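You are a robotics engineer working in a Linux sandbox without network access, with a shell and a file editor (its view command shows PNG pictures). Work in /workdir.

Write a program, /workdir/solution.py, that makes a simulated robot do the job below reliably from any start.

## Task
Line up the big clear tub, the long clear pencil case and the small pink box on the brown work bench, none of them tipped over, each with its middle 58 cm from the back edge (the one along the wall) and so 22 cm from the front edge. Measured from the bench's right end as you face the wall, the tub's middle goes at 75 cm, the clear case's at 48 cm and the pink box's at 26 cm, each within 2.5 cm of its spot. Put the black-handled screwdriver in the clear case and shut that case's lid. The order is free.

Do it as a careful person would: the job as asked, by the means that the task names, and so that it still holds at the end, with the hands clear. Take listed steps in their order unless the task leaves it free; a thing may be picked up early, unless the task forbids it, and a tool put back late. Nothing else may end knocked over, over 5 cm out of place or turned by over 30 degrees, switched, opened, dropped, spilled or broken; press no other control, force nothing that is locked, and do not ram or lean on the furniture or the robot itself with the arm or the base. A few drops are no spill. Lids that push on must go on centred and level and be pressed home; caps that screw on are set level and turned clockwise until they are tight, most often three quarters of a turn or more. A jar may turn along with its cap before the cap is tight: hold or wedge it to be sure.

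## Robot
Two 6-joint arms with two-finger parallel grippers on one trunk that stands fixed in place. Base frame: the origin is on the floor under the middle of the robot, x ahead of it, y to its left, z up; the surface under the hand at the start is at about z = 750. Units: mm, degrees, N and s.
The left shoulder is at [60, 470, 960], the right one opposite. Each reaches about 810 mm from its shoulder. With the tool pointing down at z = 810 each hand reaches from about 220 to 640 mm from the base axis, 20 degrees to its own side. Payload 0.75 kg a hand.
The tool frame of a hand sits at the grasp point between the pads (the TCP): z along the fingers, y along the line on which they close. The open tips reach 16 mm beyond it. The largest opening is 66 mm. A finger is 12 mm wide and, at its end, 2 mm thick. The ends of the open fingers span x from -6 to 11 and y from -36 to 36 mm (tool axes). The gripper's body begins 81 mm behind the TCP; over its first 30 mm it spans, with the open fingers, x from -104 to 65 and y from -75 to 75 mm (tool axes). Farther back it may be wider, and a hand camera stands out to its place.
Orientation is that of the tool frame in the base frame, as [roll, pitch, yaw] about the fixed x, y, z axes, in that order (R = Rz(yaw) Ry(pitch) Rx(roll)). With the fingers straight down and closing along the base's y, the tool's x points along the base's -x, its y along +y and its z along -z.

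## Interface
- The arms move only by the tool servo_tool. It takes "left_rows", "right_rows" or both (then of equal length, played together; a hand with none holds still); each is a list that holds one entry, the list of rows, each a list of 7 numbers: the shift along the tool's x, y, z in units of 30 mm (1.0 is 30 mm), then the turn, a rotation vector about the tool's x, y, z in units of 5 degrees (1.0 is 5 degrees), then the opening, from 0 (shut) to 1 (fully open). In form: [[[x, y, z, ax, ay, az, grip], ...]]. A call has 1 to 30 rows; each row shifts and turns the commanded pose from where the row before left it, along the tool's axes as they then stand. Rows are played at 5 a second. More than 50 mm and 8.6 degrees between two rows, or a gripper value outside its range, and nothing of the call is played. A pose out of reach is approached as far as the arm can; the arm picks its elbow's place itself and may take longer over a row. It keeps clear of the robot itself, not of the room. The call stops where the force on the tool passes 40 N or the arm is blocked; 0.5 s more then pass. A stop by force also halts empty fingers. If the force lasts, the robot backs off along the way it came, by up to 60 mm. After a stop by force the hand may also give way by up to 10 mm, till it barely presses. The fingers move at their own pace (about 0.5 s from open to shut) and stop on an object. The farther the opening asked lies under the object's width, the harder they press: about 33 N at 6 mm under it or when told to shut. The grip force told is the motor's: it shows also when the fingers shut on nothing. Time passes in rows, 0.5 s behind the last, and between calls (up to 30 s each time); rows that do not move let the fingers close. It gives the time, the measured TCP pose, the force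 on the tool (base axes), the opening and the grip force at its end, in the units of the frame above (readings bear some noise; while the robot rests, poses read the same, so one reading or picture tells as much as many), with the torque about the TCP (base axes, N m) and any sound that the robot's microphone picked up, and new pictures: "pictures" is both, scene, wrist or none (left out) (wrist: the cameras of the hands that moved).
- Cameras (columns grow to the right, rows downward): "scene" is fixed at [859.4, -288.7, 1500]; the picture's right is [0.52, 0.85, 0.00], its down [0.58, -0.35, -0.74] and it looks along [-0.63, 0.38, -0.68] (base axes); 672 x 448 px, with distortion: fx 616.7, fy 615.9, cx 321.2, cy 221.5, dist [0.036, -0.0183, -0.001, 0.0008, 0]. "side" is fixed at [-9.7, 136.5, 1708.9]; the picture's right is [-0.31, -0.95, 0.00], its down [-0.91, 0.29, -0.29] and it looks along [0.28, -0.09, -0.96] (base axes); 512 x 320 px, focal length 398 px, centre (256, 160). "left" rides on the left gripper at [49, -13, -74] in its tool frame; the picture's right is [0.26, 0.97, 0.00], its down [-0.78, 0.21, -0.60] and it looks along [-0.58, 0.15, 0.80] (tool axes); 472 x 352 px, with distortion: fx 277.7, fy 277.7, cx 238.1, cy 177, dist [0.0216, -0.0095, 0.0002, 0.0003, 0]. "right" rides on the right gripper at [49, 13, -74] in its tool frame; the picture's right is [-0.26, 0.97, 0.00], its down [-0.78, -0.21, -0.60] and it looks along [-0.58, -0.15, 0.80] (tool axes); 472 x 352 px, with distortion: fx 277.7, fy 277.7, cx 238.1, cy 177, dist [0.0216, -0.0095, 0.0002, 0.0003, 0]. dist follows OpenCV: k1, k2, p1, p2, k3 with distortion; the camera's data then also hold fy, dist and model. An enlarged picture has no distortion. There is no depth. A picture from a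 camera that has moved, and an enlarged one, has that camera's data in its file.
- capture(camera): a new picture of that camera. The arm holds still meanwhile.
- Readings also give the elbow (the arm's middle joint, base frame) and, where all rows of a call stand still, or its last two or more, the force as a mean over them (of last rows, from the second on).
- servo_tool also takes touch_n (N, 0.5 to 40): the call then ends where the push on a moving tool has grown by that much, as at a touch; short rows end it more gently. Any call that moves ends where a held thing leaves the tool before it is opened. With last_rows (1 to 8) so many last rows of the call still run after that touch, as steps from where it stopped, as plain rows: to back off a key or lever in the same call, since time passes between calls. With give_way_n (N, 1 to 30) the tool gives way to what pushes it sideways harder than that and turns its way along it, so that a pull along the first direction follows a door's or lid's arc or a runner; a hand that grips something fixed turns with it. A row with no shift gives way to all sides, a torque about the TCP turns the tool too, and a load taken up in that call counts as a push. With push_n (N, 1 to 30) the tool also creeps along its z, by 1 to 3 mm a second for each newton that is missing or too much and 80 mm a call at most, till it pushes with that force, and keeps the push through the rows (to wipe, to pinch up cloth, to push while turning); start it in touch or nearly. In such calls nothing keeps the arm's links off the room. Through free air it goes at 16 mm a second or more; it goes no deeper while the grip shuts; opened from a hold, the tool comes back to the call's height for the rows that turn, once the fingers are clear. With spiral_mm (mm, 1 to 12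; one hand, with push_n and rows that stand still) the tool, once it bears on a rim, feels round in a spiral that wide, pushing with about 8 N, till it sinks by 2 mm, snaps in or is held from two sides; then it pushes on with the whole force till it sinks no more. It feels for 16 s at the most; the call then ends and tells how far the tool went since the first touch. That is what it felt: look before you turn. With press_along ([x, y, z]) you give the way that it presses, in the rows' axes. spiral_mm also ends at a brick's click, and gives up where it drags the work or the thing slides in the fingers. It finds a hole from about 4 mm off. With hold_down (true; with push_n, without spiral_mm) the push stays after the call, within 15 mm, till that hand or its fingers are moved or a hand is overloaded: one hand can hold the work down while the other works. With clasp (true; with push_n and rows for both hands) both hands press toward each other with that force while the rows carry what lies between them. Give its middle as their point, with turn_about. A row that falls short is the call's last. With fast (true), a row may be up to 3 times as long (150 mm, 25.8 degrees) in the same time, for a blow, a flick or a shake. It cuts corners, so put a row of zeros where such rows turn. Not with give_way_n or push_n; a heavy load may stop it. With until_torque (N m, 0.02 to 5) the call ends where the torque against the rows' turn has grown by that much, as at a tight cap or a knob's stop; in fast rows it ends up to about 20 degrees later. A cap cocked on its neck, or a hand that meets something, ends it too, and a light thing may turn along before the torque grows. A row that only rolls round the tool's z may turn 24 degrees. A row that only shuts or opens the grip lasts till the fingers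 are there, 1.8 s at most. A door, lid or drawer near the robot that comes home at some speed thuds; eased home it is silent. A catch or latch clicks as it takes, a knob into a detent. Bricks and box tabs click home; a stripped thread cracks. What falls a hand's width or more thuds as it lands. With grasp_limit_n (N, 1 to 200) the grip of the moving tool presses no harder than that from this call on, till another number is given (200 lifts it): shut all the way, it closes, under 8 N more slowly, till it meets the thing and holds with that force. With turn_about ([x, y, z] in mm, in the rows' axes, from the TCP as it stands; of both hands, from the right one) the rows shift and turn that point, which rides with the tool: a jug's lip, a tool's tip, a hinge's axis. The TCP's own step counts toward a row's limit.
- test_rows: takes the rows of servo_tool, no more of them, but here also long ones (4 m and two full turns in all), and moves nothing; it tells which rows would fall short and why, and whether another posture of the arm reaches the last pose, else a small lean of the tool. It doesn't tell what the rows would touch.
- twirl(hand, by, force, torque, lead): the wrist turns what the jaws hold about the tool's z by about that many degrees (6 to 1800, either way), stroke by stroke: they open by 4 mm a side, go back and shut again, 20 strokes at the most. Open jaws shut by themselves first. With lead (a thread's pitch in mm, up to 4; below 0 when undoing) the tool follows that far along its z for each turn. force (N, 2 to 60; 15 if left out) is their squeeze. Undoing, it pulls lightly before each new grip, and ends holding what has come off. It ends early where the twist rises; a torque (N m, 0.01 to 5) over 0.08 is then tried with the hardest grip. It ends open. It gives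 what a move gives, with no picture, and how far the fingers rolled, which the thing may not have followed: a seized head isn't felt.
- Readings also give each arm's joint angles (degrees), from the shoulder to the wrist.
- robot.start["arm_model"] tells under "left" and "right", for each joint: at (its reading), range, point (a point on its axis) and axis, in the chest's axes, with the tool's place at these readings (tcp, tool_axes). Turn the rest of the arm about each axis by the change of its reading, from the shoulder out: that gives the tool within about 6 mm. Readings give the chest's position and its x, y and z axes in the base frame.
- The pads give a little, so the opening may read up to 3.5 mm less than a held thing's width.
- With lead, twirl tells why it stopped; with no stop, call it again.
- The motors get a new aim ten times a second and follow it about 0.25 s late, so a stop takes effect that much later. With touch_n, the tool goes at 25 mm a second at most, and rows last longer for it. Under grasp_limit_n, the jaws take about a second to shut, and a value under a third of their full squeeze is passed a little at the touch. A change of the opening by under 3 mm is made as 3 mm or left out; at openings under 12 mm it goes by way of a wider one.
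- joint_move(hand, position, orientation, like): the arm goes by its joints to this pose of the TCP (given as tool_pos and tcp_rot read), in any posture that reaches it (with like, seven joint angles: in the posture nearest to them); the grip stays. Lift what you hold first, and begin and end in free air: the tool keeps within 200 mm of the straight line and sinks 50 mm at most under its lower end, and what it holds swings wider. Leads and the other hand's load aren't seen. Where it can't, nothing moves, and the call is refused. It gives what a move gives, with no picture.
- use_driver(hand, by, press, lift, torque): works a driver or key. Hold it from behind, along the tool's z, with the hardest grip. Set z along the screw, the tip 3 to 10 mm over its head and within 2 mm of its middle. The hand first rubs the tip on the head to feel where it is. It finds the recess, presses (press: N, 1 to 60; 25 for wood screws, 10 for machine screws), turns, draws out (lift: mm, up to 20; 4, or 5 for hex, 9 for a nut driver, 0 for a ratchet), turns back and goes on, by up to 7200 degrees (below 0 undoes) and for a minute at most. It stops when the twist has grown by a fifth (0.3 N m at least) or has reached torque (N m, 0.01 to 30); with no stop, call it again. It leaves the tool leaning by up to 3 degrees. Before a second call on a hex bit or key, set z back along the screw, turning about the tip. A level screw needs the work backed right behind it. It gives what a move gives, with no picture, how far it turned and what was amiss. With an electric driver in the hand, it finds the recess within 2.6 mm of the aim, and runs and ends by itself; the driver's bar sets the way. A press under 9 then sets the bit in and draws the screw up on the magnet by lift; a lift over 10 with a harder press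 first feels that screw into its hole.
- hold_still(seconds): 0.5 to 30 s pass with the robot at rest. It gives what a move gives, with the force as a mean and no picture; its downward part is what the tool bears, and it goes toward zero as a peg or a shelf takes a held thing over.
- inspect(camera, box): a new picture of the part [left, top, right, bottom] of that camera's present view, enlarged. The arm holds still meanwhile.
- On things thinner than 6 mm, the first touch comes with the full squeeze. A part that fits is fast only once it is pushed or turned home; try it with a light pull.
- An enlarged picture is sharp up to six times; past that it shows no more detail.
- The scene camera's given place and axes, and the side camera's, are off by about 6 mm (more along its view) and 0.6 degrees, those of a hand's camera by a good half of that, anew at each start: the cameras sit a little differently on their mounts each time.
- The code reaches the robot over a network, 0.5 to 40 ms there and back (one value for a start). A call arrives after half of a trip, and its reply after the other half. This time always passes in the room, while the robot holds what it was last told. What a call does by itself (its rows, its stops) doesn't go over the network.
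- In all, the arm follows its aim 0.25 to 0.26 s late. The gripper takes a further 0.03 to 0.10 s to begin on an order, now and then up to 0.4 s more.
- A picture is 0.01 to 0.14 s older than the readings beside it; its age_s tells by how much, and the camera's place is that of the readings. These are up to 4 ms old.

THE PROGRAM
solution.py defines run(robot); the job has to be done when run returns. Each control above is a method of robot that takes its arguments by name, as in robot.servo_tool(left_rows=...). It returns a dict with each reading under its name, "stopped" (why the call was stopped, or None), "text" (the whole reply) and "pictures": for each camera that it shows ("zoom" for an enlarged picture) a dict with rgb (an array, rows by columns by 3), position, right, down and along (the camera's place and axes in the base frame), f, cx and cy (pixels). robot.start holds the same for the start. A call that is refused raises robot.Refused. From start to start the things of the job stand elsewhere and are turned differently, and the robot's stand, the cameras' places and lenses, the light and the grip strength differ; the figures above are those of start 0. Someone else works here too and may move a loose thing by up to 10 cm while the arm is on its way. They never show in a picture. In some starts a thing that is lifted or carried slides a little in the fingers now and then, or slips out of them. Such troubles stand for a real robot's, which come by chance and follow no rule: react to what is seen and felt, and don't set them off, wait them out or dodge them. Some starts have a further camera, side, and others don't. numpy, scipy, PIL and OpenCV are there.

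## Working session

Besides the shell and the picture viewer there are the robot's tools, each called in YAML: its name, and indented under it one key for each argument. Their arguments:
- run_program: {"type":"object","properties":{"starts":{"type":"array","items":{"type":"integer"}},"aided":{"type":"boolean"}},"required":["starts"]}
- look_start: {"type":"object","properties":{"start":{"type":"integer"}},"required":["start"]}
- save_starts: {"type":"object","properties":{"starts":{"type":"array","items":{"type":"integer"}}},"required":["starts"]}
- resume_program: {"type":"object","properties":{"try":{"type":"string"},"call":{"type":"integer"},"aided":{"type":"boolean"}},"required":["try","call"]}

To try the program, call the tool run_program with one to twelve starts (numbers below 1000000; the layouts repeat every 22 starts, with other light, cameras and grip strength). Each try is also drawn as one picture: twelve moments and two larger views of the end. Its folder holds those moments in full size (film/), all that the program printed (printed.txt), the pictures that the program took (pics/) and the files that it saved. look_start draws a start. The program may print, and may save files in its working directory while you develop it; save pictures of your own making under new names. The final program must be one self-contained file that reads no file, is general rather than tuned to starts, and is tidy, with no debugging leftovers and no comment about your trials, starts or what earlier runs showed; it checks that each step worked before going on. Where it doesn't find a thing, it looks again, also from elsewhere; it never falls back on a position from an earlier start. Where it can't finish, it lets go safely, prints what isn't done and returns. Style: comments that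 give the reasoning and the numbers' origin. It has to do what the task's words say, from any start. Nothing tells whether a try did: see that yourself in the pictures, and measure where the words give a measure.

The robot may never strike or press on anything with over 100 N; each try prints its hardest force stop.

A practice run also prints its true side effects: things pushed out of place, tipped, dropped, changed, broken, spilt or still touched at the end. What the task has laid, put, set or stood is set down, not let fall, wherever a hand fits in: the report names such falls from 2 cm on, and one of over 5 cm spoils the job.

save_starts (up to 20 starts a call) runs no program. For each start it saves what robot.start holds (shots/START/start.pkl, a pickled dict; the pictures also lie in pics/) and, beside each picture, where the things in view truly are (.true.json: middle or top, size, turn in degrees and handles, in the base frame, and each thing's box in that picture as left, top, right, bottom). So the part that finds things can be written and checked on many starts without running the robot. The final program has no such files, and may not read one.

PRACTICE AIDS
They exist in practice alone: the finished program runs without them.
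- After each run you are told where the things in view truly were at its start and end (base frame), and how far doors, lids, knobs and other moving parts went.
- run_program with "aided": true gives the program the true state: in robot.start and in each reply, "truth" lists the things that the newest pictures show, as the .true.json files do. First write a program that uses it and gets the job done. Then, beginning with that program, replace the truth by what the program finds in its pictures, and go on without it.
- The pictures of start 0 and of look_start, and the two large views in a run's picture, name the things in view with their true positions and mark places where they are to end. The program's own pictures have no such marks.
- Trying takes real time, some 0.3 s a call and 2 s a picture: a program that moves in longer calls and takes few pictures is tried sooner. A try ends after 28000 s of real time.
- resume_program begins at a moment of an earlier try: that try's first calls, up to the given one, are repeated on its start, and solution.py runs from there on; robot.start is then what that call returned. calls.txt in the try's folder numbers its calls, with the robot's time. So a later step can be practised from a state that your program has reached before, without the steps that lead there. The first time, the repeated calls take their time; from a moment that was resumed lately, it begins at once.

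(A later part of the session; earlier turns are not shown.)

```bash
cd /workdir && cat dev/p2_see.py
```

```text
# ---------------------------------------------------------------- fitting models to pictures

NO_ERROR = np.zeros(6)


class View:
    """A picture with its camera. An `error` is how the camera truly lies against its given place: a
    rotation vector about `pivot`, then a shift. A hand's camera has the TCP as its pivot."""

    def __init__(self, camera, picture, eye=None, axes=None, pivot=None):
        self.camera = camera
        self.eye = np.array(picture["position"] if eye is None else eye, float)
        self.axes = picture_axes(picture) if axes is None else axes
        self.pivot = self.eye if pivot is None else pivot
        self.focal = np.array([picture["f"], picture.get("fy", picture["f"])])
        self.centre = np.array([picture["cx"], picture["cy"]])
        self.radial = picture.get("dist", (0, 0))[:2]
        self.logs = np.log(cv2.GaussianBlur(picture["rgb"].astype(np.float32), (0, 0), 0.7) + 8)
        self.usable = np.zeros(self.logs.shape[:2], bool)
        self.usable[3:-3, 3:-3] = True
        # Nothing that is sought is deep blue, but the tub's loose lid is, and it has the tub's outline.
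        self.hide(cv2.blur(self.logs[..., 2] - self.logs[..., 0], (3, 3)) > 0.6, 4)

    def hide(self, mask, margin):
        self.usable &= cv2.dilate(np.uint8(mask), np.ones((2 * margin + 1,) * 2, np.uint8)) == 0

    def channel(self, tint):
        return self.logs @ np.float32(tint)

    def local(self, points, error):
        return ((points - self.pivot - error[3:]) @ turn(error[:3]) + self.pivot - self.eye) @ self.axes.T

    def pixels(self, points, error):
        local = self.local(points, error)
        rays = local[..., :2] / np.maximum(local[..., 2:], 1)
        r2 = np.minimum((rays * rays).sum(-1, keepdims=True), 1.5)   # the lens model ends with the picture
        return rays * (1 + self.radial[0] * r2 + self.radial[1] * r2 * r2) * self.focal + self.centre

    def scale(self, pose):
        """Pixels per mm at a place on the bench."""
        return self.focal[0] / np.linalg.norm(place([0, 0, 0], pose) - self.eye)

    def shows(self, pixels):
        height, width = self.usable.shape
        column, row = np.clip(np.round(pixels), 0, [width - 1, height - 1]).astype(int).T
        return self.usable[row, column]


def picture_axes(picture):
    return Rotation.from_matrix([picture["right"], picture["down"], picture["along"]]).as_matrix()


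def outline(view, shape, pose, error):
    """The outline as the camera sees it: model points, tangents, pixels, outward normals, ridge flags."""
    def project(points):
        return view.pixels(place(points, pose), error)

    contours = [hull[cv2.convexHull(np.float32(project(hull)), clockwise=True, returnPoints=False).ravel()]
                for hull in shape.hulls]
    lines = []
    for contour in contours:
        points, tangents = along(contour, shape.spacing)
        pixels, free = project(points), np.ones(len(points), bool)
        for other in contours:
            if other is not contour:   # drop what the other part covers
                corners = project(other)
                normals = (np.roll(corners, -1, 0) - corners)[:, ::-1] * [-1, 1]
                normals /= np.maximum(np.hypot(*normals.T), 1e-9)[:, None]
                free &= (pixels @ normals.T - (corners * normals).sum(1)).max(1) > 0.5
        lines.append((points[free], tangents[free]))
    lines += [*shape.edges, *shape.ridges]
    points, tangents = (np.vstack(column) for column in zip(*lines))
    is_ridge = np.arange(len(points)) >= len(points) - sum(len(p) for p, _ in shape.ridges)
    pixels = project(points)
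    normals = (project(points + tangents) - pixels)[:, ::-1] * [-1, 1]
    return points, tangents, pixels, normals / np.maximum(np.hypot(*normals.T), 1e-9)[:, None], is_ridge


def search(view, shape, low, high, yaws, error, keep=4):
    """The poses, with their middle between `low` and `high`, where the outline lies best on edges."""
    scale = view.scale(np.r_[(low + high) / 2, 0])
    slack = int(np.clip(round(3.3 * scale), 1, 6))   # px, for the grid's steps and the camera's tilt
    channel = cv2.GaussianBlur(view.channel(shape.tint), (0, 0), 0.7)
    gx, gy = cv2.Sobel(channel, -1, 1, 0, scale=-0.25), cv2.Sobel(channel, -1, 0, 1, scale=-0.25)
    size = np.hypot(gx, gy) + 1e-6
    strength = size ** 2 / (size ** 2 + shape.contrast ** 2) * view.usable
    disc = cv2.getStructuringElement(cv2.MORPH_ELLIPSE, (2 * slack + 1,) * 2)
    maps = []
    for angle in np.arange(16) * np.pi / 8:   # one map of edges for each direction of the normal
        edges = np.float32(strength * np.maximum((gx * np.cos(angle) + gy * np.sin(angle)) / size, 0) ** 8)
        maps.append(cv2.GaussianBlur(cv2.dilate(cv2.blur(edges, (3, 3)), disc), (0, 0), slack / 2))
    maps = np.array(maps) - np.mean(maps, 0)   # clutter has edges of all directions and so cancels
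    maps[:, ~view.usable] = 0.1                # hidden points count a little
    height, width = view.usable.shape

    # Within a tile an eighth of the camera's distance wide, the outline only shifts with the thing.
    tile = 4 * int(np.clip(view.focal[0] / scale / 32, 6, 30))
    shifts = np.float32(list(product(np.arange(-tile / 2, tile / 2, 4), repeat=2)))
    found = []
    for x, y in product(*(np.arange(a + tile / 2, b + tile / 2, tile) for a, b in zip(low, high))):
        for yaw in yaws:
            points, _, pixels, normals, is_ridge = outline(view, shape, (x, y, yaw), error)
            if view.shows(pixels).mean() < 0.05:
                break
            use = np.flatnonzero(~is_ridge)[::1 + len(points) // 90]
            points, pixels, normals = place(points[use], (x, y, yaw)), pixels[use], normals[use]
            slopes = np.float32([view.pixels(points + step, error) - pixels for step in np.eye(3)[:2]])
            moved = (shifts @ slopes.reshape(2, -1)).reshape(len(shifts), -1, 2) + np.float32(pixels + 0.5)
            column, row = np.clip(moved, 0, np.float32([width - 1, height - 1])).astype(np.int32).transpose(2, 0, 1)
            direction = np.round(np.arctan2(normals[:, 1], normals[:, 0]) * 8 / np.pi).astype(np.int32) % 16
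            scores = maps.ravel()[(direction * height + row) * width + column].mean(1)
            found.append((scores.max(), *(shifts[scores.argmax()] + (x, y)), yaw))
    best = []
    for _, *pose in sorted(found, reverse=True)[:300]:
        if all(np.linalg.norm(pose[:2] - b[:2]) > 12 or abs(wrap(pose[2] - b[2], shape.period)) > 15 for b in best):
            best.append(np.array(pose))
    return best[:keep]


@dataclass
class Fit:
    state: np.ndarray         # the pose (3 numbers) and the camera's error (6)
    information: np.ndarray   # what the edges tell about the state, as A and b of: x'Ax/2 - b'x
    pull: np.ndarray
    score: float              # 0 to 1: how much of the visible outline lies on edges
    visible: float            # the share of the outline that is in the picture


def measure(view, shape, state, reach):
    """Find the edge within `reach` px of each outline point, and linearise those offsets."""
    points, tangents, pixels, normals, is_ridge = outline(view, shape, state[:3], state[3:])
    shown = view.shows(pixels)
    if shown.sum() < 12:
        return None
    points, tangents, pixels, normals, is_ridge = (a[shown] for a in (points, tangents, pixels, normals, is_ridge))
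    flank = int(np.clip(round(1.6 * view.scale(state[:3])), 2, 5))   # px from a ridge to the ground beside it
    across = np.arange(-reach - 1 - flank, reach + 2 + flank)[:, None, None] * normals[:, None, None]
    lengthwise = np.array([-2, 0, 2])[:, None] * (normals[:, ::-1] * [1, -1])[:, None, None]
    grid = np.float32(pixels[:, None, None] + across + lengthwise).reshape(len(points), -1, 2)
    profiles = cv2.remap(view.channel(shape.tint), grid, None, cv2.INTER_LINEAR, borderMode=cv2.BORDER_REPLICATE)
    profiles = profiles.reshape(len(points), -1, 3).mean(2)

    def at(k):
        return profiles[:, flank + k:flank + k + 2 * reach + 3]

    ridge = at(0) - 0.75 * np.maximum(at(-flank), at(flank)) - 0.25 * np.minimum(at(-flank), at(flank))
    response = np.maximum(np.where(is_ridge[:, None], ridge, at(-1) - at(1)), 0)
    before, here, after = response[:, :-2], response[:, 1:-1], response[:, 2:]
    strength = here ** 2 / (here ** 2 + shape.contrast ** 2) * (here >= before) * (here >= after)
    nearness = np.exp(-np.linspace(-1, 1, 2 * reach + 1) ** 2)
    best = np.arange(len(points)), (strength * nearness).argmax(1)
    bend = np.minimum(before[best] - 2 * here[best] + after[best], -1e-6)
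    offsets = best[1] - reach + np.clip(0.5 * (before[best] - after[best]) / bend, -0.5, 0.5)

    slopes = np.array([((view.pixels(place(points, s[:3]), s[3:]) - pixels) * normals).sum(1) / 0.05
                       for s in state + 0.05 * np.eye(9)]).T
    weights = (strength * nearness)[best] / (1 + (2 * offsets / reach) ** 2) / (reach / 2) ** 2
    information = (slopes.T * weights) @ slopes

    # A geometric mean over the sides along x, those along y and the ridges: an outline that has slid
    # along a long side still matches that side, but must not score well.
    hits = strength[best] * np.exp(-(offsets / 1.5) ** 2 / 2)
    kinds = np.where(is_ridge, 2, np.abs(tangents[:, 1]) > 0.7)
    groups = [hits[kinds == kind] for kind in np.unique(kinds)]
    score = np.exp(np.average([np.log(g.mean() + 0.02) for g in groups], weights=[len(g) ** 0.5 for g in groups]))
    return Fit(state, information, information @ state + (slopes.T * weights) @ offsets, score, shown.mean())


def align(view, shape, start, mean, covariance, reaches):
    """Gauss-Newton from `start` onto the edges, under a Gaussian prior. None if it leaves the picture."""
    prior, state = np.linalg.inv(covariance), start
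    for reach in reaches:
        fit = measure(view, shape, state, reach)
        if fit is None:
            return None
        state = np.linalg.solve(fit.information + prior, fit.pull + prior @ mean)
    return measure(view, shape, state, 3)


# ---------------------------------------------------------------- what is known

# Standard errors, degrees and mm, from the robot's description.
FIXED_ERROR = np.repeat([0.5, 4.0], 3)
HAND_ERROR = np.repeat([2.5, 3.5], 3)
PLAY = np.repeat([0.5, 1.0], 3)                                     # of a hand, from picture to picture
MODEL_ERROR = np.diag(np.r_[1, 1, 0.5, [0.1] * 3, [0.5] * 3] ** 2)  # keeps one fit from counting as exact
UNKNOWN = np.diag(np.array([150.0, 150, 60]) ** 2)
WORK_AREA = np.array([150.0, -650]), np.array([750.0, 550])         # all that the hands can reach
SEEN, SURE = 0.45, 0.58   # scores that confirm an expected place, and that establish a new one


class World:
    """A Kalman filter over the poses of the things and the bench, and the errors of the cameras. A thing
    that two cameras see ties them together, so the spots end up in the frame in which the hands work."""

    def __init__(self):
        self.shapes = {name: box.shape(LID_OPEN) for name, box in BOXES.items()}
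        self.shapes.update(tub=tub_shape(), screwdriver=screwdriver_shape())
        blocks = {name: UNKNOWN for name in [*self.shapes, "bench"]}
        blocks.update({name: np.diag(FIXED_ERROR ** 2) for name in ("scene", "side")})
        blocks.update({name: np.diag(HAND_ERROR ** 2) for name in ("left", "right")})
        ends = np.cumsum([len(block) for block in blocks.values()])
        self.slots = {name: np.arange(end - len(blocks[name]), end) for name, end in zip(blocks, ends)}
        self.mean, self.covariance = np.zeros(ends[-1]), block_diag(*blocks.values())
        self.found = set()

    def __getitem__(self, name):
        return self.mean[self.slots[name]]

    def spot(self, name):
        return beside(self["bench"], *SPOTS[name])

    def miss(self, name):
        return np.linalg.norm(self[name][:2] - self.spot(name)[:2])

    def cloud(self, name, pose=None):
        return place(self.shapes[name].cloud, self[name] if pose is None else pose)

    def fade(self, name, kept, fresh):
        slot = self.slots[name]
        self.covariance[slot] *= kept
        self.covariance[:, slot] *= kept
        self.covariance[np.ix_(slot, slot)] += fresh

    def moved_to(self, name, pose):
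        """The thing has been moved; `pose` only says where to look for it."""
        self.mean[self.slots[name]] = pose
        self.fade(name, 0, UNKNOWN)

    def hand_moved(self, hand, distance, angle):
        """A hand's error changes with the posture: it is mostly new after 1.5 m or 150 degrees."""
        kept = np.exp(-distance / 1500 - angle / 150)
        self.mean[self.slots[hand]] *= kept
        self.fade(hand, kept, np.diag((1 - kept ** 2) * HAND_ERROR ** 2 + PLAY ** 2))

    def prior(self, name, camera):
        slot = np.r_[self.slots[name], self.slots[camera]]
        return slot, self.mean[slot], self.covariance[np.ix_(slot, slot)] + MODEL_ERROR

    def surprise(self, name, camera, fit):
        """Chi-square of a fit against what is known."""
        _, mean, covariance = self.prior(name, camera)
        gain = np.linalg.solve(np.eye(9) + fit.information @ covariance, fit.pull - fit.information @ mean)
        misfit = mean + covariance @ gain - fit.state
        return gain @ covariance @ gain + misfit @ fit.information @ misfit

    def absorb(self, name, camera, fit):
        slot, mean, covariance = self.prior(name, camera)
        gain = self.covariance[:, slot] @ np.linalg.inv(np.eye(9) + fit.information @ covariance)
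        self.mean = self.mean + gain @ (fit.pull - fit.information @ mean)
        self.covariance = self.covariance - gain @ fit.information @ self.covariance[slot]
        self.covariance = (self.covariance + self.covariance.T) / 2
        self.found.add(name)

    def best_fit(self, view, name, shape, low, high, yaws):
        """The best of the fits from the expected pose and from the places that a search turns up."""
        _, mean, covariance = self.prior(name, view.camera)
        loose = block_diag(np.diag([15.0 ** 2, 15 ** 2, 10 ** 2]), covariance[3:, 3:])
        starts = [mean[:3]] * (name in self.found) + search(view, shape, low, high, yaws, mean[3:])
        fits = []
        for pose in starts:
            state = np.r_[pose[:2], mean[2] + wrap(pose[2] - mean[2], shape.period), mean[3:]]
            first = np.clip(8 * view.scale(pose), 4, 14)
            fits.append(align(view, shape, state, state, loose, np.geomspace(first, 3, 8).round().astype(int)))
        return max((fit for fit in fits if fit and fit.visible > 0.2), default=None,
                   key=lambda fit: fit.score * min(1, fit.visible + 0.5) ** 0.5)

    def sight(self, view, name):
        """Look for a thing in a picture and take in what is seen. True if it is there."""
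        shape, pose = self.shapes[name], self[name]
        if name in self.found:   # somebody may have pushed it by 10 cm, turning it as well
            low, high, turns = pose[:2] - 130, pose[:2] + 130, np.arange(-48, 49, shape.yaw_step)
        else:
            low, high, turns = *WORK_AREA, np.arange(0, shape.period, shape.yaw_step)
        fit = self.best_fit(view, name, shape, low, high, pose[2] + turns)
        if fit is None:
            return False
        expected = (name in self.found and np.linalg.norm(fit.state[:2] - pose[:2]) < 30
                    and self.surprise(name, view.camera, fit) < 30)
        if fit.score < (SEEN if expected else SURE):
            return False
        if not expected:
            self.moved_to(name, fit.state[:3])
        self.absorb(name, view.camera, fit)
        return True

    def sight_bench(self, view):
        """The same for the bench's edges. Seen from outside, an edge is hidden by the robot's own plate
        or hard to tell from the slab's lower edge, so only cameras on its inner side count."""
        if "bench" in self.found:
            _, mean, covariance = self.prior("bench", view.camera)
            front, end = relative(np.r_[view.eye[:2], 0], mean[:3])[:2] > 0
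            if not (front or end):
                return False
            fit = align(view, bench_shape(front, end), mean, mean, covariance, (16, 12, 8, 6, 4, 3, 3))
        else:
            fit = self.best_fit(view, "bench", bench_shape(), view.eye[:2] - 260, view.eye[:2], (-6, -3, 0, 3, 6))
        if fit is None or fit.score < SEEN:
            return False
        if "bench" not in self.found:
            self.moved_to("bench", fit.state[:3])
        elif self.surprise("bench", view.camera, fit) > 30:
            return False
        self.absorb("bench", view.camera, fit)
        return True
```

```bash
cd /workdir && cat dev/p3_arm.py
```

```text
# ---------------------------------------------------------------- the arms

TRAVEL_Z = 915   # TCP height for crossing: the tub's rim (854), the tips (16), the arm's lag and a margin
WIDE = 66


def attitude(heading, tilt=0, lean=0):
    """The tool's axes. With all zero the fingers point down and close along y. `tilt` swings the tips
    toward the heading; `lean` rolls the hand about the heading."""
    return Rotation.from_euler("ZXY", [heading, lean, -tilt], degrees=True).as_matrix() @ np.diag([-1.0, 1, -1])


@dataclass
class Stance:
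    """A pose of the tool."""
    position: np.ndarray
    axes: np.ndarray

    @classmethod
    def of_tips(cls, tips, *angles):
        return cls(tips - attitude(*angles) @ TIP, attitude(*angles))

    def shifted(self, x=0, y=0, z=0):
        return Stance(self.position + [x, y, z], self.axes)

    def backed(self, distance):
        return Stance(self.position - distance * self.axes[:, 2], self.axes)

    def carry(self, points):
        return points @ self.axes.T + self.position


class Arm:
    def __init__(self, robot, world, name):
        self.robot, self.world, self.name = robot, world, name
        self.side = 1 if name == "left" else -1
        self.shoulder = np.array([60.0, 470 * self.side, 960])
        self.reply, self.opening = robot.start, WIDE
        self.last_look = self.here()
        # The camera in the tool frame, as described; calibrate() finds how it truly sits.
        self.mount = Stance(np.array([49.0, -13 * self.side, -74]), picture_axes(dict(
            right=[0.256 * self.side, 0.967, 0], down=[-0.775, 0.205 * self.side, -0.597],
            along=[-0.578, 0.153 * self.side, 0.802])))
        self.mount_error = NO_ERROR

    def reading(self, key):
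        return np.array(self.reply[f"{self.name}_{key}"], float)

    def here(self):
        """The tool's true pose: the reading, corrected by the hand's error."""
        error = self.world[self.name]
        axes = Rotation.from_euler("xyz", self.reading("tcp_rot"), degrees=True).as_matrix()
        return Stance(self.reading("tool_pos") + error[3:], turn(error[:3]) @ axes)

    # -- reach (lengths from the arm's model: upper arm 305, forearm 297, wrist to TCP 200)

    def to_wrist(self, stance):
        return stance.backed(200).position - self.shoulder

    def strain(self, stance):
        """0 for an easy posture, 1 or more near a stretched elbow, a joint limit or a straight wrist."""
        wrist = self.to_wrist(stance)
        span = np.linalg.norm(wrist)
        slope = np.arcsin(wrist[2] / span) - np.arccos(np.clip((span ** 2 + 297 ** 2 - 305 ** 2) / (594 * span), -1, 1))
        forearm = Rotation.from_euler("ZY", [np.arctan2(wrist[1], wrist[0]), np.pi / 2 - slope]).as_matrix()
        local = forearm.T @ stance.axes
        pitch = np.degrees(np.arccos(np.clip(local[2, 2], -1, 1)))
        swivel, roll = np.degrees([np.arctan2(local[1, 2], local[0, 2]), np.arctan2(local[2, 1], -local[2, 0])])
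        return max(0, (span - 555) / 40, (35 - pitch) / 20, (pitch - 108) / 15, (abs(roll) - 140) / 22,
                   (abs(swivel) - 50) / 25)

    def within_reach(self, stance):
        """The stance, drawn toward the shoulder as far as is needed to keep the elbow bent."""
        wrist = self.to_wrist(stance)
        room = np.sqrt(580 ** 2 - wrist[2] ** 2) / np.linalg.norm(wrist[:2])
        return stance.shifted(*(wrist[:2] * min(0, room - 1)))

    # -- moving

    def angles(self, stance):
        """Heading, lean and tilt. The heading is taken round the arm's own direction, so that turning
        from one heading to another never runs the wrist's roll into its stop."""
        angles = Rotation.from_matrix(stance.axes @ np.diag([-1.0, 1, -1])).as_euler("ZXY", degrees=True)
        wrist = self.to_wrist(stance)
        outward = np.degrees(np.arctan2(wrist[1], wrist[0]))
        return np.r_[outward + wrap(angles[0] - outward), angles[1:]]

    def rows(self, start, end, step, turn_step):
        first, last = self.angles(start), self.angles(end)
        shift = end.position - start.position
        count = int(max(np.linalg.norm(shift) / step, np.abs(last - first).sum() / turn_step)) + 1
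        frames = Rotation.from_euler("ZXY", np.linspace(first, last, count + 1), degrees=True).as_matrix()
        frames = frames @ np.diag([-1.0, 1, -1])
        return [[*(a.T @ shift / count / 30).tolist(),
                 *(Rotation.from_matrix(a.T @ b).as_rotvec(degrees=True) / 5).tolist(), self.opening / WIDE]
                for a, b in zip(frames, frames[1:])]

    def can_follow(self, stances):
        """The robot's own verdict; it also knows its plate and the other arm."""
        rows = [row for a, b in zip([self.here(), *stances], stances) for row in self.rows(a, b, 400, 60)]
        try:
            return "fall short" not in self.robot.test_rows(**{f"{self.name}_rows": [rows[:30]]})["text"]
        except self.robot.Refused:
            return False

    def play(self, rows):
        for i in range(0, len(rows), 30):
            self.reply = self.robot.servo_tool(**{f"{self.name}_rows": [rows[i:i + 30]]})
            if self.reply["stopped"]:
                raise StepFailed(f"the {self.name} arm was stopped: {self.reply['stopped']}")

    def move(self, stance, step=40, tries=1):
        """Rows add to the commanded pose, so sending what is missing again takes up the joints' friction."""
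        for _ in range(tries):
            self.play(self.rows(self.here(), stance, step, 7))
            if np.linalg.norm(self.here().position - stance.position) < 3:
                break

    def glide(self, stance, step=12, press=14):
        """Follow a straight line in short calls, each aimed from where the hand has truly got to: after a
        reversal the soft joints lag by up to 25 mm, which would bend one long move. It ends short where
        something bears the hand with `press` N."""
        start = self.here().position
        length = np.linalg.norm(stance.position - start)
        way = (stance.position - start) / max(length, 1e-6)
        for _ in range(int((length + 30) / step) + 2):
            before = self.here().position
            if np.linalg.norm(stance.position - before) < 2:
                break
            self.move(Stance(start + way * np.clip((before - start) @ way + step, 0, length), stance.axes), step=8)
            stuck = (self.here().position - before) @ way < step / 3
            if stuck and way[2] < -0.5 and self.reading("contact_force")[2] > press:
                break

    def sweep(self, stance):
        """A level move with something in the fingers, in legs short enough to keep its height."""
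        start = self.here()
        first, last = self.angles(start), self.angles(stance)
        legs = int(max(np.linalg.norm(stance.position - start.position) / 35, abs(last[0] - first[0]) / 20)) + 1
        for k in np.linspace(0, 1, legs + 1)[1:]:
            heading, lean, back = first + k * (last - first)
            position = start.position + k * (stance.position - start.position)
            self.move(Stance(np.r_[position[:2], stance.position[2]], attitude(heading, -back, lean)), step=12)
        self.move(stance, step=12)

    def rise(self):
        """Straight up, out of whatever the fingers stand in, and on to the height for crossing."""
        height = self.here().position[2]
        if height < BENCH_Z + 50:
            self.glide(self.here().shifted(z=BENCH_Z + 55 - height))
        for _ in range(3):
            height = self.here().position[2]
            if height < TRAVEL_Z - 15:
                self.move(self.here().shifted(z=TRAVEL_Z - height))

    def travel(self, stance, opening=WIDE):
        self.rise()
        self.opening = opening
        above = stance.shifted(z=max(0, TRAVEL_Z - stance.position[2]))
        self.move(above, step=45)
        if above.position[2] > stance.position[2]:
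            self.move(stance)

    def rest(self):
        """Beside the work, clear of the other arm."""
        stance = Stance(np.array([300.0, 470 * self.side, 1020]), attitude(0))
        if np.linalg.norm(self.here().position - stance.position) > 40:
            self.travel(stance)

    def grip(self, opening):
        self.opening = opening
        self.play([[0, 0, 0, 0, 0, 0, opening / WIDE]])

    # -- the hand's camera

    def capture(self):
        return self.robot.capture(camera=self.name)["pictures"][self.name]

    def finger_view(self, picture):
        """The picture in the tool frame (raised to the bench's height, where models stand)."""
        return View(self.name, picture, self.mount.position + [0, 0, BENCH_Z], self.mount.axes)

    def calibrate(self, pictures):
        """The camera sits some mm off on its mount; the outline of the open fingers tells by how much.
        In the mean of several pictures the fingers stay sharp while the background evens out."""
        view = self.finger_view(dict(pictures[0], rgb=np.mean([p["rgb"] for p in pictures], 0)))
        view.usable[290:] = False   # further back the fingers are no plain wedges
        prior = np.diag(np.repeat([0.001, 0.25, 3], 3) ** 2)
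        fits = [align(view, fingers_shape(WIDE, 56), np.r_[np.zeros(6), shift], np.zeros(9), prior, (14, 9, 6, 4, 3, 3))
                for shift in [np.zeros(3), *(5 * self.mount.axes), *(-5 * self.mount.axes)]]
        best = max(filter(None, fits), key=lambda fit: fit.score, default=None)
        if best and best.score > SEEN:
            self.mount_error = best.state[3:]

    def view(self, picture=None):
        picture = picture or self.capture()
        axes = picture_axes(picture).T @ self.mount.axes
        tool = Stance(picture["position"] - axes @ self.mount.position, axes)
        angle = np.degrees(Rotation.from_matrix(self.last_look.axes.T @ axes).magnitude())
        self.world.hand_moved(self.name, np.linalg.norm(tool.position - self.last_look.position), angle)
        self.last_look = tool
        view = View(self.name, picture, tool.carry(self.mount.position + self.mount_error[3:]),
                    self.mount.axes @ turn(self.mount_error[:3]).T @ axes.T, tool.position)
        own, mask = self.finger_view(picture), np.zeros(view.usable.shape, np.uint8)
        for hull in fingers_shape(self.reading("finger_gap"), 80).hulls:
            corners = own.pixels(hull + [0, 0, BENCH_Z], self.mount_error)
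            cv2.fillConvexPoly(mask, cv2.convexHull(np.int32(corners)), 1)
        view.hide(mask, 6)
        return view

    def watching(self, point, axes, distance):
        """The stance that has `point` in the free upper part of the picture, `distance` past the TCP."""
        offset = np.array([49 - 0.3 * (distance + 74), 0, distance])
        return self.within_reach(Stance(point - axes @ offset, axes))
```

```bash
cd /workdir && cat dev/p4_job.py
```

```text
# ---------------------------------------------------------------- grips and their planning

@dataclass
class Grip:
    arm: Arm
    tips: np.ndarray   # where the fingertips go, in the thing's frame
    heading: float     # in the thing's frame
    tilt: float
    lean: float
    opening: float
    cost: float = 0

    def stance(self, pose, lean=0):
        return Stance.of_tips(place(self.tips, pose), pose[2] + self.heading, self.tilt, self.lean + lean)


@dataclass
class Target:
    frame: str         # "bench" or "case": the target follows what is learnt about that thing
    offset: tuple
    cost: float = 0


def tip_height(clearance, tilt):
    """A tilted fingertip, 12 mm wide, dips one corner."""
    return clearance + 6 * np.sin(np.radians(tilt))


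def end_wall_grips(arm, box, tilts):
    """The 66 mm opening cannot span a box, so the fingers pinch a wall, 3 mm over its 2 mm floor. The
    narrow opening is for a neighbour that stands close."""
    for end, tilt, (opening, cost) in product((1, -1), tilts, ((36, 0), (24, 0.6))):
        tips = np.array([-tilt / 6, end * (box.half_y - 1), tip_height(5, tilt)])
        yield Grip(arm, tips, 0, tilt, 0, opening, cost + tilt / 100)


def grips_for(name, arm):
    if name in BOXES:
        box = BOXES[name]
        yield from end_wall_grips(arm, box, (0, 12, 24))
        for tilt in (0, 12, 24):   # the front wall, beside the catch in its middle
            tips = np.array([1 - box.half_x, 30 * arm.side, tip_height(5, tilt)])
            yield Grip(arm, tips, -90 * arm.side, tilt, 0, 32, 0.5 + tilt / 100)
    elif name == "tub":            # 27 mm down a wall, leaning with its slant of 11 degrees
        for wall, way, tilt in product(range(0, 360, 90), (1, -1), (0, 12, 24)):
            yield Grip(arm, turn([0, 0, wall]) @ [105.5, 0, 76], wall + 90 * way, tilt, 11 * way, 44, tilt / 100)
    else:                          # the handle, near the centre of mass and with the tips below its axis
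        for heading, tilt, (opening, cost) in product((0, 180), (0, 10, 20, 27), ((44, 0), (32, 0.6))):
            yield Grip(arm, np.array([-20, 0, tip_height(2, tilt)]), heading, tilt, 0, opening, cost + tilt / 100)


def clearance(points, obstacles):
    return min(40, obstacles.query(points, distance_upper_bound=40)[0].min())


def burden(arm, stance, hand, obstacles):
    """The cost of a stance; infinite if it is out of reach or if the hand would touch something."""
    strain = arm.strain(stance)
    room = clearance(stance.carry(hand), obstacles) if strain < 1 else 0
    return 2 * strain ** 2 + 2 * (max(0, 20 - room) / 16) ** 2 if room > 4 else np.inf


# ---------------------------------------------------------------- the job

GOOD_ENOUGH = 10   # of the task's 25 mm; the rest is for the error of the measurement
OPENINGS = (24, 32, 36, 44)
HANDS = {opening: hand_cloud(opening) for opening in (0, *OPENINGS)}


class Job:
    def __init__(self, robot):
        self.robot, self.world = robot, World()
        self.left, self.right = self.arms = [Arm(robot, self.world, name) for name in ("left", "right")]
        self.lid = LID_OPEN
        self.doubtful = set()   # things that have not been seen by a hand since they may have moved

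    # -- looking

    def alone(self, arm):
        for other in self.arms:
            if other is not arm:
                other.rest()

    def glance(self, names):
        """The fixed cameras. They may be hidden by an arm or dazzled, so nothing rests on them alone."""
        for camera in ("scene", "side"):
            if camera in self.robot.start["pictures"]:
                view = View(camera, self.robot.capture(camera=camera)["pictures"][camera])
                for name in names:
                    self.world.sight(view, name)
                self.world.sight_bench(view)

    def survey(self):
        """Calibrate the hands' cameras, measure the bench and find the things."""
        world, tipped_back = self.world, attitude(0, -25)   # the cameras look 35 degrees ahead of the fingers
        self.left.rest()
        pictures = {arm.name: [self.robot.start["pictures"][arm.name]] for arm in self.arms}
        for arm, y in ((self.left, 200), (self.right, -300)):
            for x in (380, 440):
                arm.travel(Stance(np.array([x, y, 1000.0]), attitude(0)))
                pictures[arm.name].append(arm.capture())
            arm.calibrate(pictures[arm.name])
            arm.rest()
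        for x, y in ((320, -390), (320, -270), (400, -470), (250, -560)):
            self.right.travel(Stance(np.array([x, y, 1060.0]), tipped_back))
            if world.sight_bench(self.right.view()):
                break
        else:
            raise StepFailed("the bench's front right corner was not found")
        # A second look from lower down shows how much of the first was the hand's tilt.
        self.right.travel(Stance(place([60, 40, 150], world["bench"]), tipped_back))
        world.sight_bench(self.right.view())
        self.right.rest()
        self.glance(world.shapes)
        for height in (270, 150):
            self.left.travel(self.left.within_reach(Stance(place([70, 700, height], world["bench"]), attitude(0, -18))))
            world.sight_bench(self.left.view())
        self.doubtful = set(world.shapes)

    def vantages(self, name):
        """Stances to look for a thing from: over its last place from several sides, then all over the bench."""
        world = self.world

        def over(point, distance, headings):
            choices = [(arm, arm.watching(point, attitude(heading * arm.side, tilt), distance), tilt)
                       for arm, heading, tilt in product(self.arms, headings, (-10, 0, 10, 20))]
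            # Judged by how far reach has drawn the hand off its aim, and by the posture.
            return min(choices, key=lambda c: c[0].strain(c[1]) + abs(c[2]) / 100
                       + np.linalg.norm(np.cross(point - c[1].position, c[1].axes[:, 2])) / 60)[:2]

        if name in world.found:
            middle = place([0, 0, 70 if name == "tub" else 15], world[name])
            for distance, headings in ((210 if name == "tub" else 170, (0, -25)), (260, (-50,)), (230, (20,))):
                yield over(middle, distance, headings)
            world.found.discard(name)
        for x, y in product((130, 330), (250, 500, 750, 950, 50)):
            yield over(place([x, y, 0], world["bench"]), 290, (0, -25))

    def find(self, name):
        for arm, stance in self.vantages(name):
            self.alone(arm)
            arm.travel(stance)
            if self.see(arm, name):
                return
        raise StepFailed(f"the {name} was not found")

    def see(self, arm, name):
        view = arm.view()
        if name == "case" and self.lid != LID_OPEN:
            self.read_lid(view)
        if not self.world.sight(view, name):
            return False
        self.doubtful.discard(name)
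        return True

    def set_lid(self, angle):
        self.lid, self.world.shapes["case"] = angle, BOXES["case"].shape(angle)

    def read_lid(self, view):
        """Once the lid has been pushed, its angle is the one whose model fits best."""
        pose, scores = self.world["case"], {}
        for angle in (0, 20, 40, 60, 80, 100, LID_OPEN):
            fit = self.world.best_fit(view, "case", BOXES["case"].shape(angle), pose[:2] - 40, pose[:2] + 40,
                                      pose[2] + np.array([-12, -6, 0, 6, 12]))
            scores[angle] = fit.score if fit else 0
        if max(scores.values()) > SEEN:
            self.set_lid(max(scores, key=scores.get))

    def stowed(self):
        """Whether both ends of the screwdriver lie inside the case's walls."""
        ends = [relative(beside(self.world["screwdriver"], x, 0), self.world["case"])[:2] for x in (-67, 67)]
        return bool(np.all(np.abs(ends) < [BOXES["case"].half_x, BOXES["case"].half_y]))

    # -- planning

    def obstacles(self, *ignored):
        return cKDTree(np.vstack([self.world.cloud(name) for name in self.world.shapes if name not in ignored]))

    def pose_of(self, target):
        return beside(self.world[target.frame], *target.offset)

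    def release_stance(self, grip, target):
        """Into the case the hand leans 8 degrees away from the lid, and stops 3 mm higher for the floor."""
        if target.frame == "bench":
            return grip.stance(self.pose_of(target))
        lean = -8 * np.sin(np.radians(target.offset[2] + grip.heading))
        return grip.stance(self.pose_of(target), lean).shifted(z=3)

    def free_places(self, name, x, y, yaws):
        """Targets on the bench, nearest to (x, y) first, that are clear of the other things and their spots."""
        world = self.world
        inside = ["screwdriver"] * (name == "case" and self.stowed())
        others = self.obstacles(name, *inside)
        spots = cKDTree(np.vstack([world.cloud(n, world.spot(n)) for n in SPOTS if n != name]))
        shifts = sorted(product(np.arange(-120, 21, 20), np.arange(-120, 121, 20)), key=lambda s: np.hypot(*s))
        targets = []
        for (dx, dy), yaw in product(shifts, yaws):
            target = Target("bench", (x + dx, y + dy, yaw), 3 * bool(dx or dy) + np.hypot(dx, dy) / 40)
            cloud = world.cloud(name, self.pose_of(target))[::3]
            if x + dx > 70 and clearance(cloud, others) > 8 and (target.cost == 0 or clearance(cloud, spots) > 12):
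                targets.append(target)
            if len(targets) == 6:
                break
        return targets

    def plan(self, name, targets):
        """The cheapest grip and target that the arm can do and that have a clear way between them."""
        pose, obstacles, options = self.world[name], self.obstacles(name), []
        for grip in (grip for arm in self.arms for grip in grips_for(name, arm)):
            pick = grip.cost + burden(grip.arm, grip.stance(pose), HANDS[grip.opening], obstacles)
            for target in targets if pick < np.inf else []:
                cost = pick + target.cost + burden(grip.arm, self.release_stance(grip, target), HANDS[24], obstacles)
                cost += abs(self.swing(grip, target, pose)) / 150
                if name == "tub":   # pulled by its leading wall, it does not swing round in the fingers
                    wall, way = grip.stance(pose).position[:2] - pose[:2], self.pose_of(target)[:2] - pose[:2]
                    cost -= 0.7 * wall @ way / (np.linalg.norm(wall) * np.linalg.norm(way) + 1)
                options.append((cost, grip, target))
        for cost, grip, target in sorted(options, key=lambda option: option[0])[:20]:
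            if cost == np.inf:
                break
            self.alone(grip.arm)
            pick, release = grip.stance(pose), self.release_stance(grip, target)
            if grip.arm.can_follow([pick.shifted(z=110), pick, release]) and self.route(name, grip, target):
                return grip, target
        return None

    def swing(self, grip, target, pose):
        """The turn from `pose` to the target, the way round that the wrist allows."""
        return grip.arm.angles(self.release_stance(grip, target))[0] - grip.arm.angles(grip.stance(pose))[0]

    def route(self, name, grip, target):
        """A low way to the target, direct or by one waypoint, as (lift, poses). Low, because what slips
        from the fingers then has nowhere to fall: just off the bench, or just over a 20 mm wall."""
        world, arm, start = self.world, grip.arm, self.world[name]
        end = np.r_[self.pose_of(target)[:2], start[2] + self.swing(grip, target, start)]
        obstacles = self.obstacles(name, *["screwdriver"] * (name == "case" and self.stowed()))
        hand = grip.stance(np.zeros(3)).carry(HANDS[0][::5]) - [0, 0, BENCH_Z]
        load = np.vstack([world.shapes[name].cloud[::3], hand])
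        middle = (start + end) / 2
        detours = [np.r_[middle[:2] + shift, yaw] for shift in product(range(-120, 121, 30), repeat=2)
                   for yaw in (start[2], middle[2], end[2])]
        detours = [via for via in detours if relative(via, world["bench"])[0] > 70 and arm.strain(grip.stance(via)) < 1]
        detours.sort(key=lambda via: np.linalg.norm(via - start) + np.linalg.norm(via - end))

        def room(pose, lift):
            return clearance(place(load + [0, 0, lift], pose), obstacles)

        for lift, margin in ((34, 12), (34, 7)) if name == "screwdriver" else ((10, 12), (10, 7), (28, 7)):
            needed = min(margin, room(start, lift) - 2, room(end, lift) - 2)   # its ends may be tighter
            for poses in [[start, end]] + [[start, via, end] for via in detours]:
                if all(room(pose, lift) > needed for a, b in zip(poses, poses[1:])
                       for pose in np.linspace(b, a, int(np.abs(b - a).max() / 8) + 2)):
                    return lift, poses[1:]
        return None

    # -- handling

    def approach(self, name, grip):
        """Come down to a thing in three looks. The closer the look, the less the hand's error matters;
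        and if the thing is no longer where the grip was planned for, the plan is void."""
        world, arm, planned = self.world, grip.arm, self.world[name]
        middle = place([0, 0, grip.tips[2]], planned)
        stance = grip.stance(planned)
        arm.travel(arm.watching((middle + stance.position) / 2, stance.axes, 190 if name == "tub" else 150))
        seen = self.see(arm, name)
        for height in (75, 45):
            change = relative(world[name], planned)
            if not seen or np.linalg.norm(change[:2]) > 25 or abs(change[2]) > 12:
                self.doubtful.add(name)
                raise StepFailed(f"the {name} is not where it was")
            arm.move(grip.stance(world[name]).shifted(z=height), step=25, tries=2)
            before = world[name]
            seen = self.see(arm, name) and np.linalg.norm((world[name] - before)[:2]) < 15
        if not seen:
            self.doubtful.add(name)
            raise StepFailed(f"the {name} is not where it was")

    def take(self, name, grip):
        arm = grip.arm
        self.approach(name, grip)
        stance = grip.stance(self.world[name])
        self.doubtful.add(name)
        arm.opening = grip.opening
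        arm.move(stance.shifted(z=32), step=15, tries=3)
        arm.glide(stance)
        if arm.here().position[2] > stance.position[2] + 9:
            raise StepFailed(f"the fingers came down on something at the {name}")
        arm.grip(0)
        self.check_hold(name, arm)

    def check_hold(self, name, arm):
        """Empty fingers read 0; a wall is 2 mm thick (7 at the tub's rim) and the handle 17."""
        low, high = (10, 23) if name == "screwdriver" else (0.8, 12)
        if not low < arm.reading("finger_gap") < high:
            raise StepFailed(f"the {name} is not in the fingers")

    def carry(self, name, targets):
        """Take a thing to the best of the targets. False, with nothing touched, if there is no way."""
        plan = self.plan(name, targets)
        if plan is None:
            return False
        (grip, target), world = plan, self.world
        arm = grip.arm
        cargo = relative(world["screwdriver"], world["case"]) if name == "case" and self.stowed() else None
        self.take(name, grip)
        route = self.route(name, grip, target)
        if route is None:
            raise StepFailed(f"the way for the {name} is blocked")
        lift, poses = route
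        release = self.release_stance(grip, target)
        try:
            arm.glide(grip.stance(world[name]).shifted(z=lift), step=10)
            for stance in [grip.stance(pose) for pose in poses[:-1]] + [release.shifted(z=-3 * (target.frame == "case"))]:
                self.check_hold(name, arm)
                arm.sweep(stance.shifted(z=lift))
            self.check_hold(name, arm)
            arm.glide(release, step=10)
        finally:
            # Wherever the hand has got to is the best place to look for the thing.
            here = arm.here()
            yaw = arm.angles(here)[0] - grip.heading
            world.moved_to(name, beside(np.r_[here.carry(TIP)[:2], yaw], *-grip.tips[:2]))
            if cargo is not None:
                world.moved_to("screwdriver", beside(world["case"], *cargo))
                self.doubtful.add("screwdriver")
        arm.grip(28 if name == "screwdriver" else 24)
        arm.rise()
        if target.frame == "case":
            self.doubtful.add("case")
        return True

    def to_spot(self, name):
        if name == "case" and self.lid < 60:
            return self.drag_case()
        yaw = self.world[name][2] - self.world["bench"][2]
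        return self.carry(name, self.free_places(name, *SPOTS[name], [yaw - wrap(yaw, self.world.shapes[name].period)]))

    def stow_screwdriver(self):
        """Along the middle of the case. If no hand can do that from where the screwdriver lies, it is first
        laid down square in front of the robot, where both can."""
        inside = [Target("case", (1, y, yaw), abs(y) / 30) for y in (0, -10, 10) for yaw in (90, -90)]
        between_arms = relative(np.array([300.0, 60, 0]), self.world["bench"])
        return (self.carry("screwdriver", inside)
                or self.carry("screwdriver", self.free_places("screwdriver", max(between_arms[0], 90), between_arms[1], (90, -90))))

    # -- the lid

    def lid_stance(self, arm, x, z, y, tilt):
        """The shut fingertips at (x, z) from the hinge, the hand turned and tilted toward its shoulder."""
        box, pose = BOXES["case"], self.world["case"]
        return Stance.of_tips(place([box.half_x + x, y, box.height + z], pose), pose[2] - 15 * arm.side, tilt)

    def shut_lid(self):
        world, obstacles, options = self.world, self.obstacles("case"), []
        # The holder is tilted toward the robot, so that the lid can come well over before it meets its fingers.
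        for (holder, pusher), tilt in product((self.arms, self.arms[::-1]), (18, 26)):
            for grip in end_wall_grips(holder, BOXES["case"], (24,)):
                if grip.tips[1] * holder.side > 0:
                    cost = grip.cost + burden(holder, grip.stance(world["case"]), HANDS[grip.opening], obstacles)
                    cost += burden(pusher, self.lid_stance(pusher, 58, 42, 70 * pusher.side, tilt), HANDS[0], obstacles)
                    options.append((cost + tilt / 100 + 0.5 * (pusher is self.left), grip, pusher, tilt))
        cost, grip, pusher, tilt = min(options, key=lambda option: option[0])
        if cost == np.inf:
            return False
        holder = grip.arm

        def at(x, z, y=70 * pusher.side):
            return self.lid_stance(pusher, x, z, y, tilt)

        self.doubtful.add("case")
        if self.lid > 60:
            self.alone(holder)
            self.take("case", grip)
        else:
            self.alone(pusher)
        pusher.travel(pusher.watching(place([0, 60 * pusher.side, 15], world["case"]), at(0, 0).axes, 135))
        if not self.see(pusher, "case"):
            raise StepFailed("the case is not where it was")
        self.doubtful.add("case")
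        pusher.opening = 0
        if self.lid > 60:
            # The open lid's edge is 34 mm behind the hinge and 60 over it. Pushed at 42 mm, it goes to 55 degrees.
            pusher.move(at(58, 100), tries=2)
            pusher.glide(at(58, 42), step=20)
            self.set_lid(60)
            pusher.glide(at(-4, 42), step=16)
            holder.grip(22)
            holder.glide(holder.here().shifted(*turn([0, 0, world["case"][2]]) @ [-5, 0, 26]), step=9)
            holder.glide(holder.here().shifted(*turn([0, 0, world["case"][2]]) @ [-15, 30 * holder.side, 20]), step=20)
            holder.rest()
        else:
            pusher.move(at(-15, 90), tries=2)
        # From here on the push is mostly downward, which also holds the case on the bench.
        pusher.glide(at(-24, 24), step=9)
        pusher.glide(at(-36, 3), step=9, press=12)
        self.set_lid(0)
        pusher.rise()
        return True

    def drag_case(self):
        """A shut case has no wall to pinch; it is drawn along under the fingertips, which grip its lid
        better than it grips the bench."""
        world = self.world
        here, spot = world["case"], np.r_[world.spot("case")[:2], world["case"][2]]
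        grips = [Grip(arm, np.array([-4, 0, 23.0]), -25 * arm.side, tilt, 0, 0) for arm in self.arms for tilt in (10, 20, 30)]
        obstacles = self.obstacles("case", "screwdriver")
        grip = min(grips, key=lambda g: g.tilt / 100 + sum(burden(g.arm, g.stance(p), HANDS[0], obstacles) for p in (here, spot)))
        arm = grip.arm
        self.alone(arm)
        self.approach("case", grip)
        self.doubtful.add("case")
        arm.grip(0)
        arm.glide(grip.stance(world["case"]), step=9, press=12)
        arm.move(arm.here().shifted(*(world.spot("case") - world["case"])[:2]), step=8)
        world.moved_to("case", spot)
        arm.rise()
        return True

    # -- the whole

    def missing(self):
        """The steps still to do, in the order that suits best: the case is moved while it is open, and
        its ends are held for the lid before its neighbours close in."""
        world, steps = self.world, []
        off = {name: world.miss(name) > GOOD_ENOUGH for name in SPOTS}
        if off["case"]:
            steps.append(("the case is not on its spot", lambda: self.to_spot("case")))
        if self.lid > 60 and not self.stowed():
            steps.append(("the screwdriver is not in the case", self.stow_screwdriver))
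        elif self.lid > 0 and not (off["case"] and self.lid > 60):
            steps.append(("the case is not shut", self.shut_lid))
        for name in ("pink box", "tub"):
            if off[name]:
                steps.append((f"the {name} is not on its spot", lambda name=name: self.to_spot(name)))
        return steps

    def let_go(self):
        """Open only a little, so that a finger inside a box pushes nothing, and leave upward."""
        for arm in self.arms:
            try:
                if arm.opening == 0 and arm.reading("finger_gap") > 0.8:
                    arm.grip(arm.reading("finger_gap") + 16)
                arm.rise()
            except (StepFailed, self.robot.Refused) as trouble:
                print(trouble)

    def work(self):
        self.survey()
        checked = False
        for _ in range(30):
            try:
                for name in self.world.shapes:
                    if name in self.doubtful and (name != "screwdriver" or self.lid > 60):
                        self.find(name)
                steps = self.missing()
                if steps:
                    checked = False
                    if not any(step() for _, step in steps):
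                        return
                elif checked:
                    return
                else:
                    for arm in self.arms:
                        arm.rest()
                    self.glance(SPOTS)
                    checked = True
            except (StepFailed, self.robot.Refused) as trouble:
                print("Trying again:", trouble)
                self.let_go()


def run(robot):
    job = Job(robot)
    job.work()
    for arm in job.arms:
        arm.rest()
    for what, _ in job.missing():
        print("Not done:", what)
```

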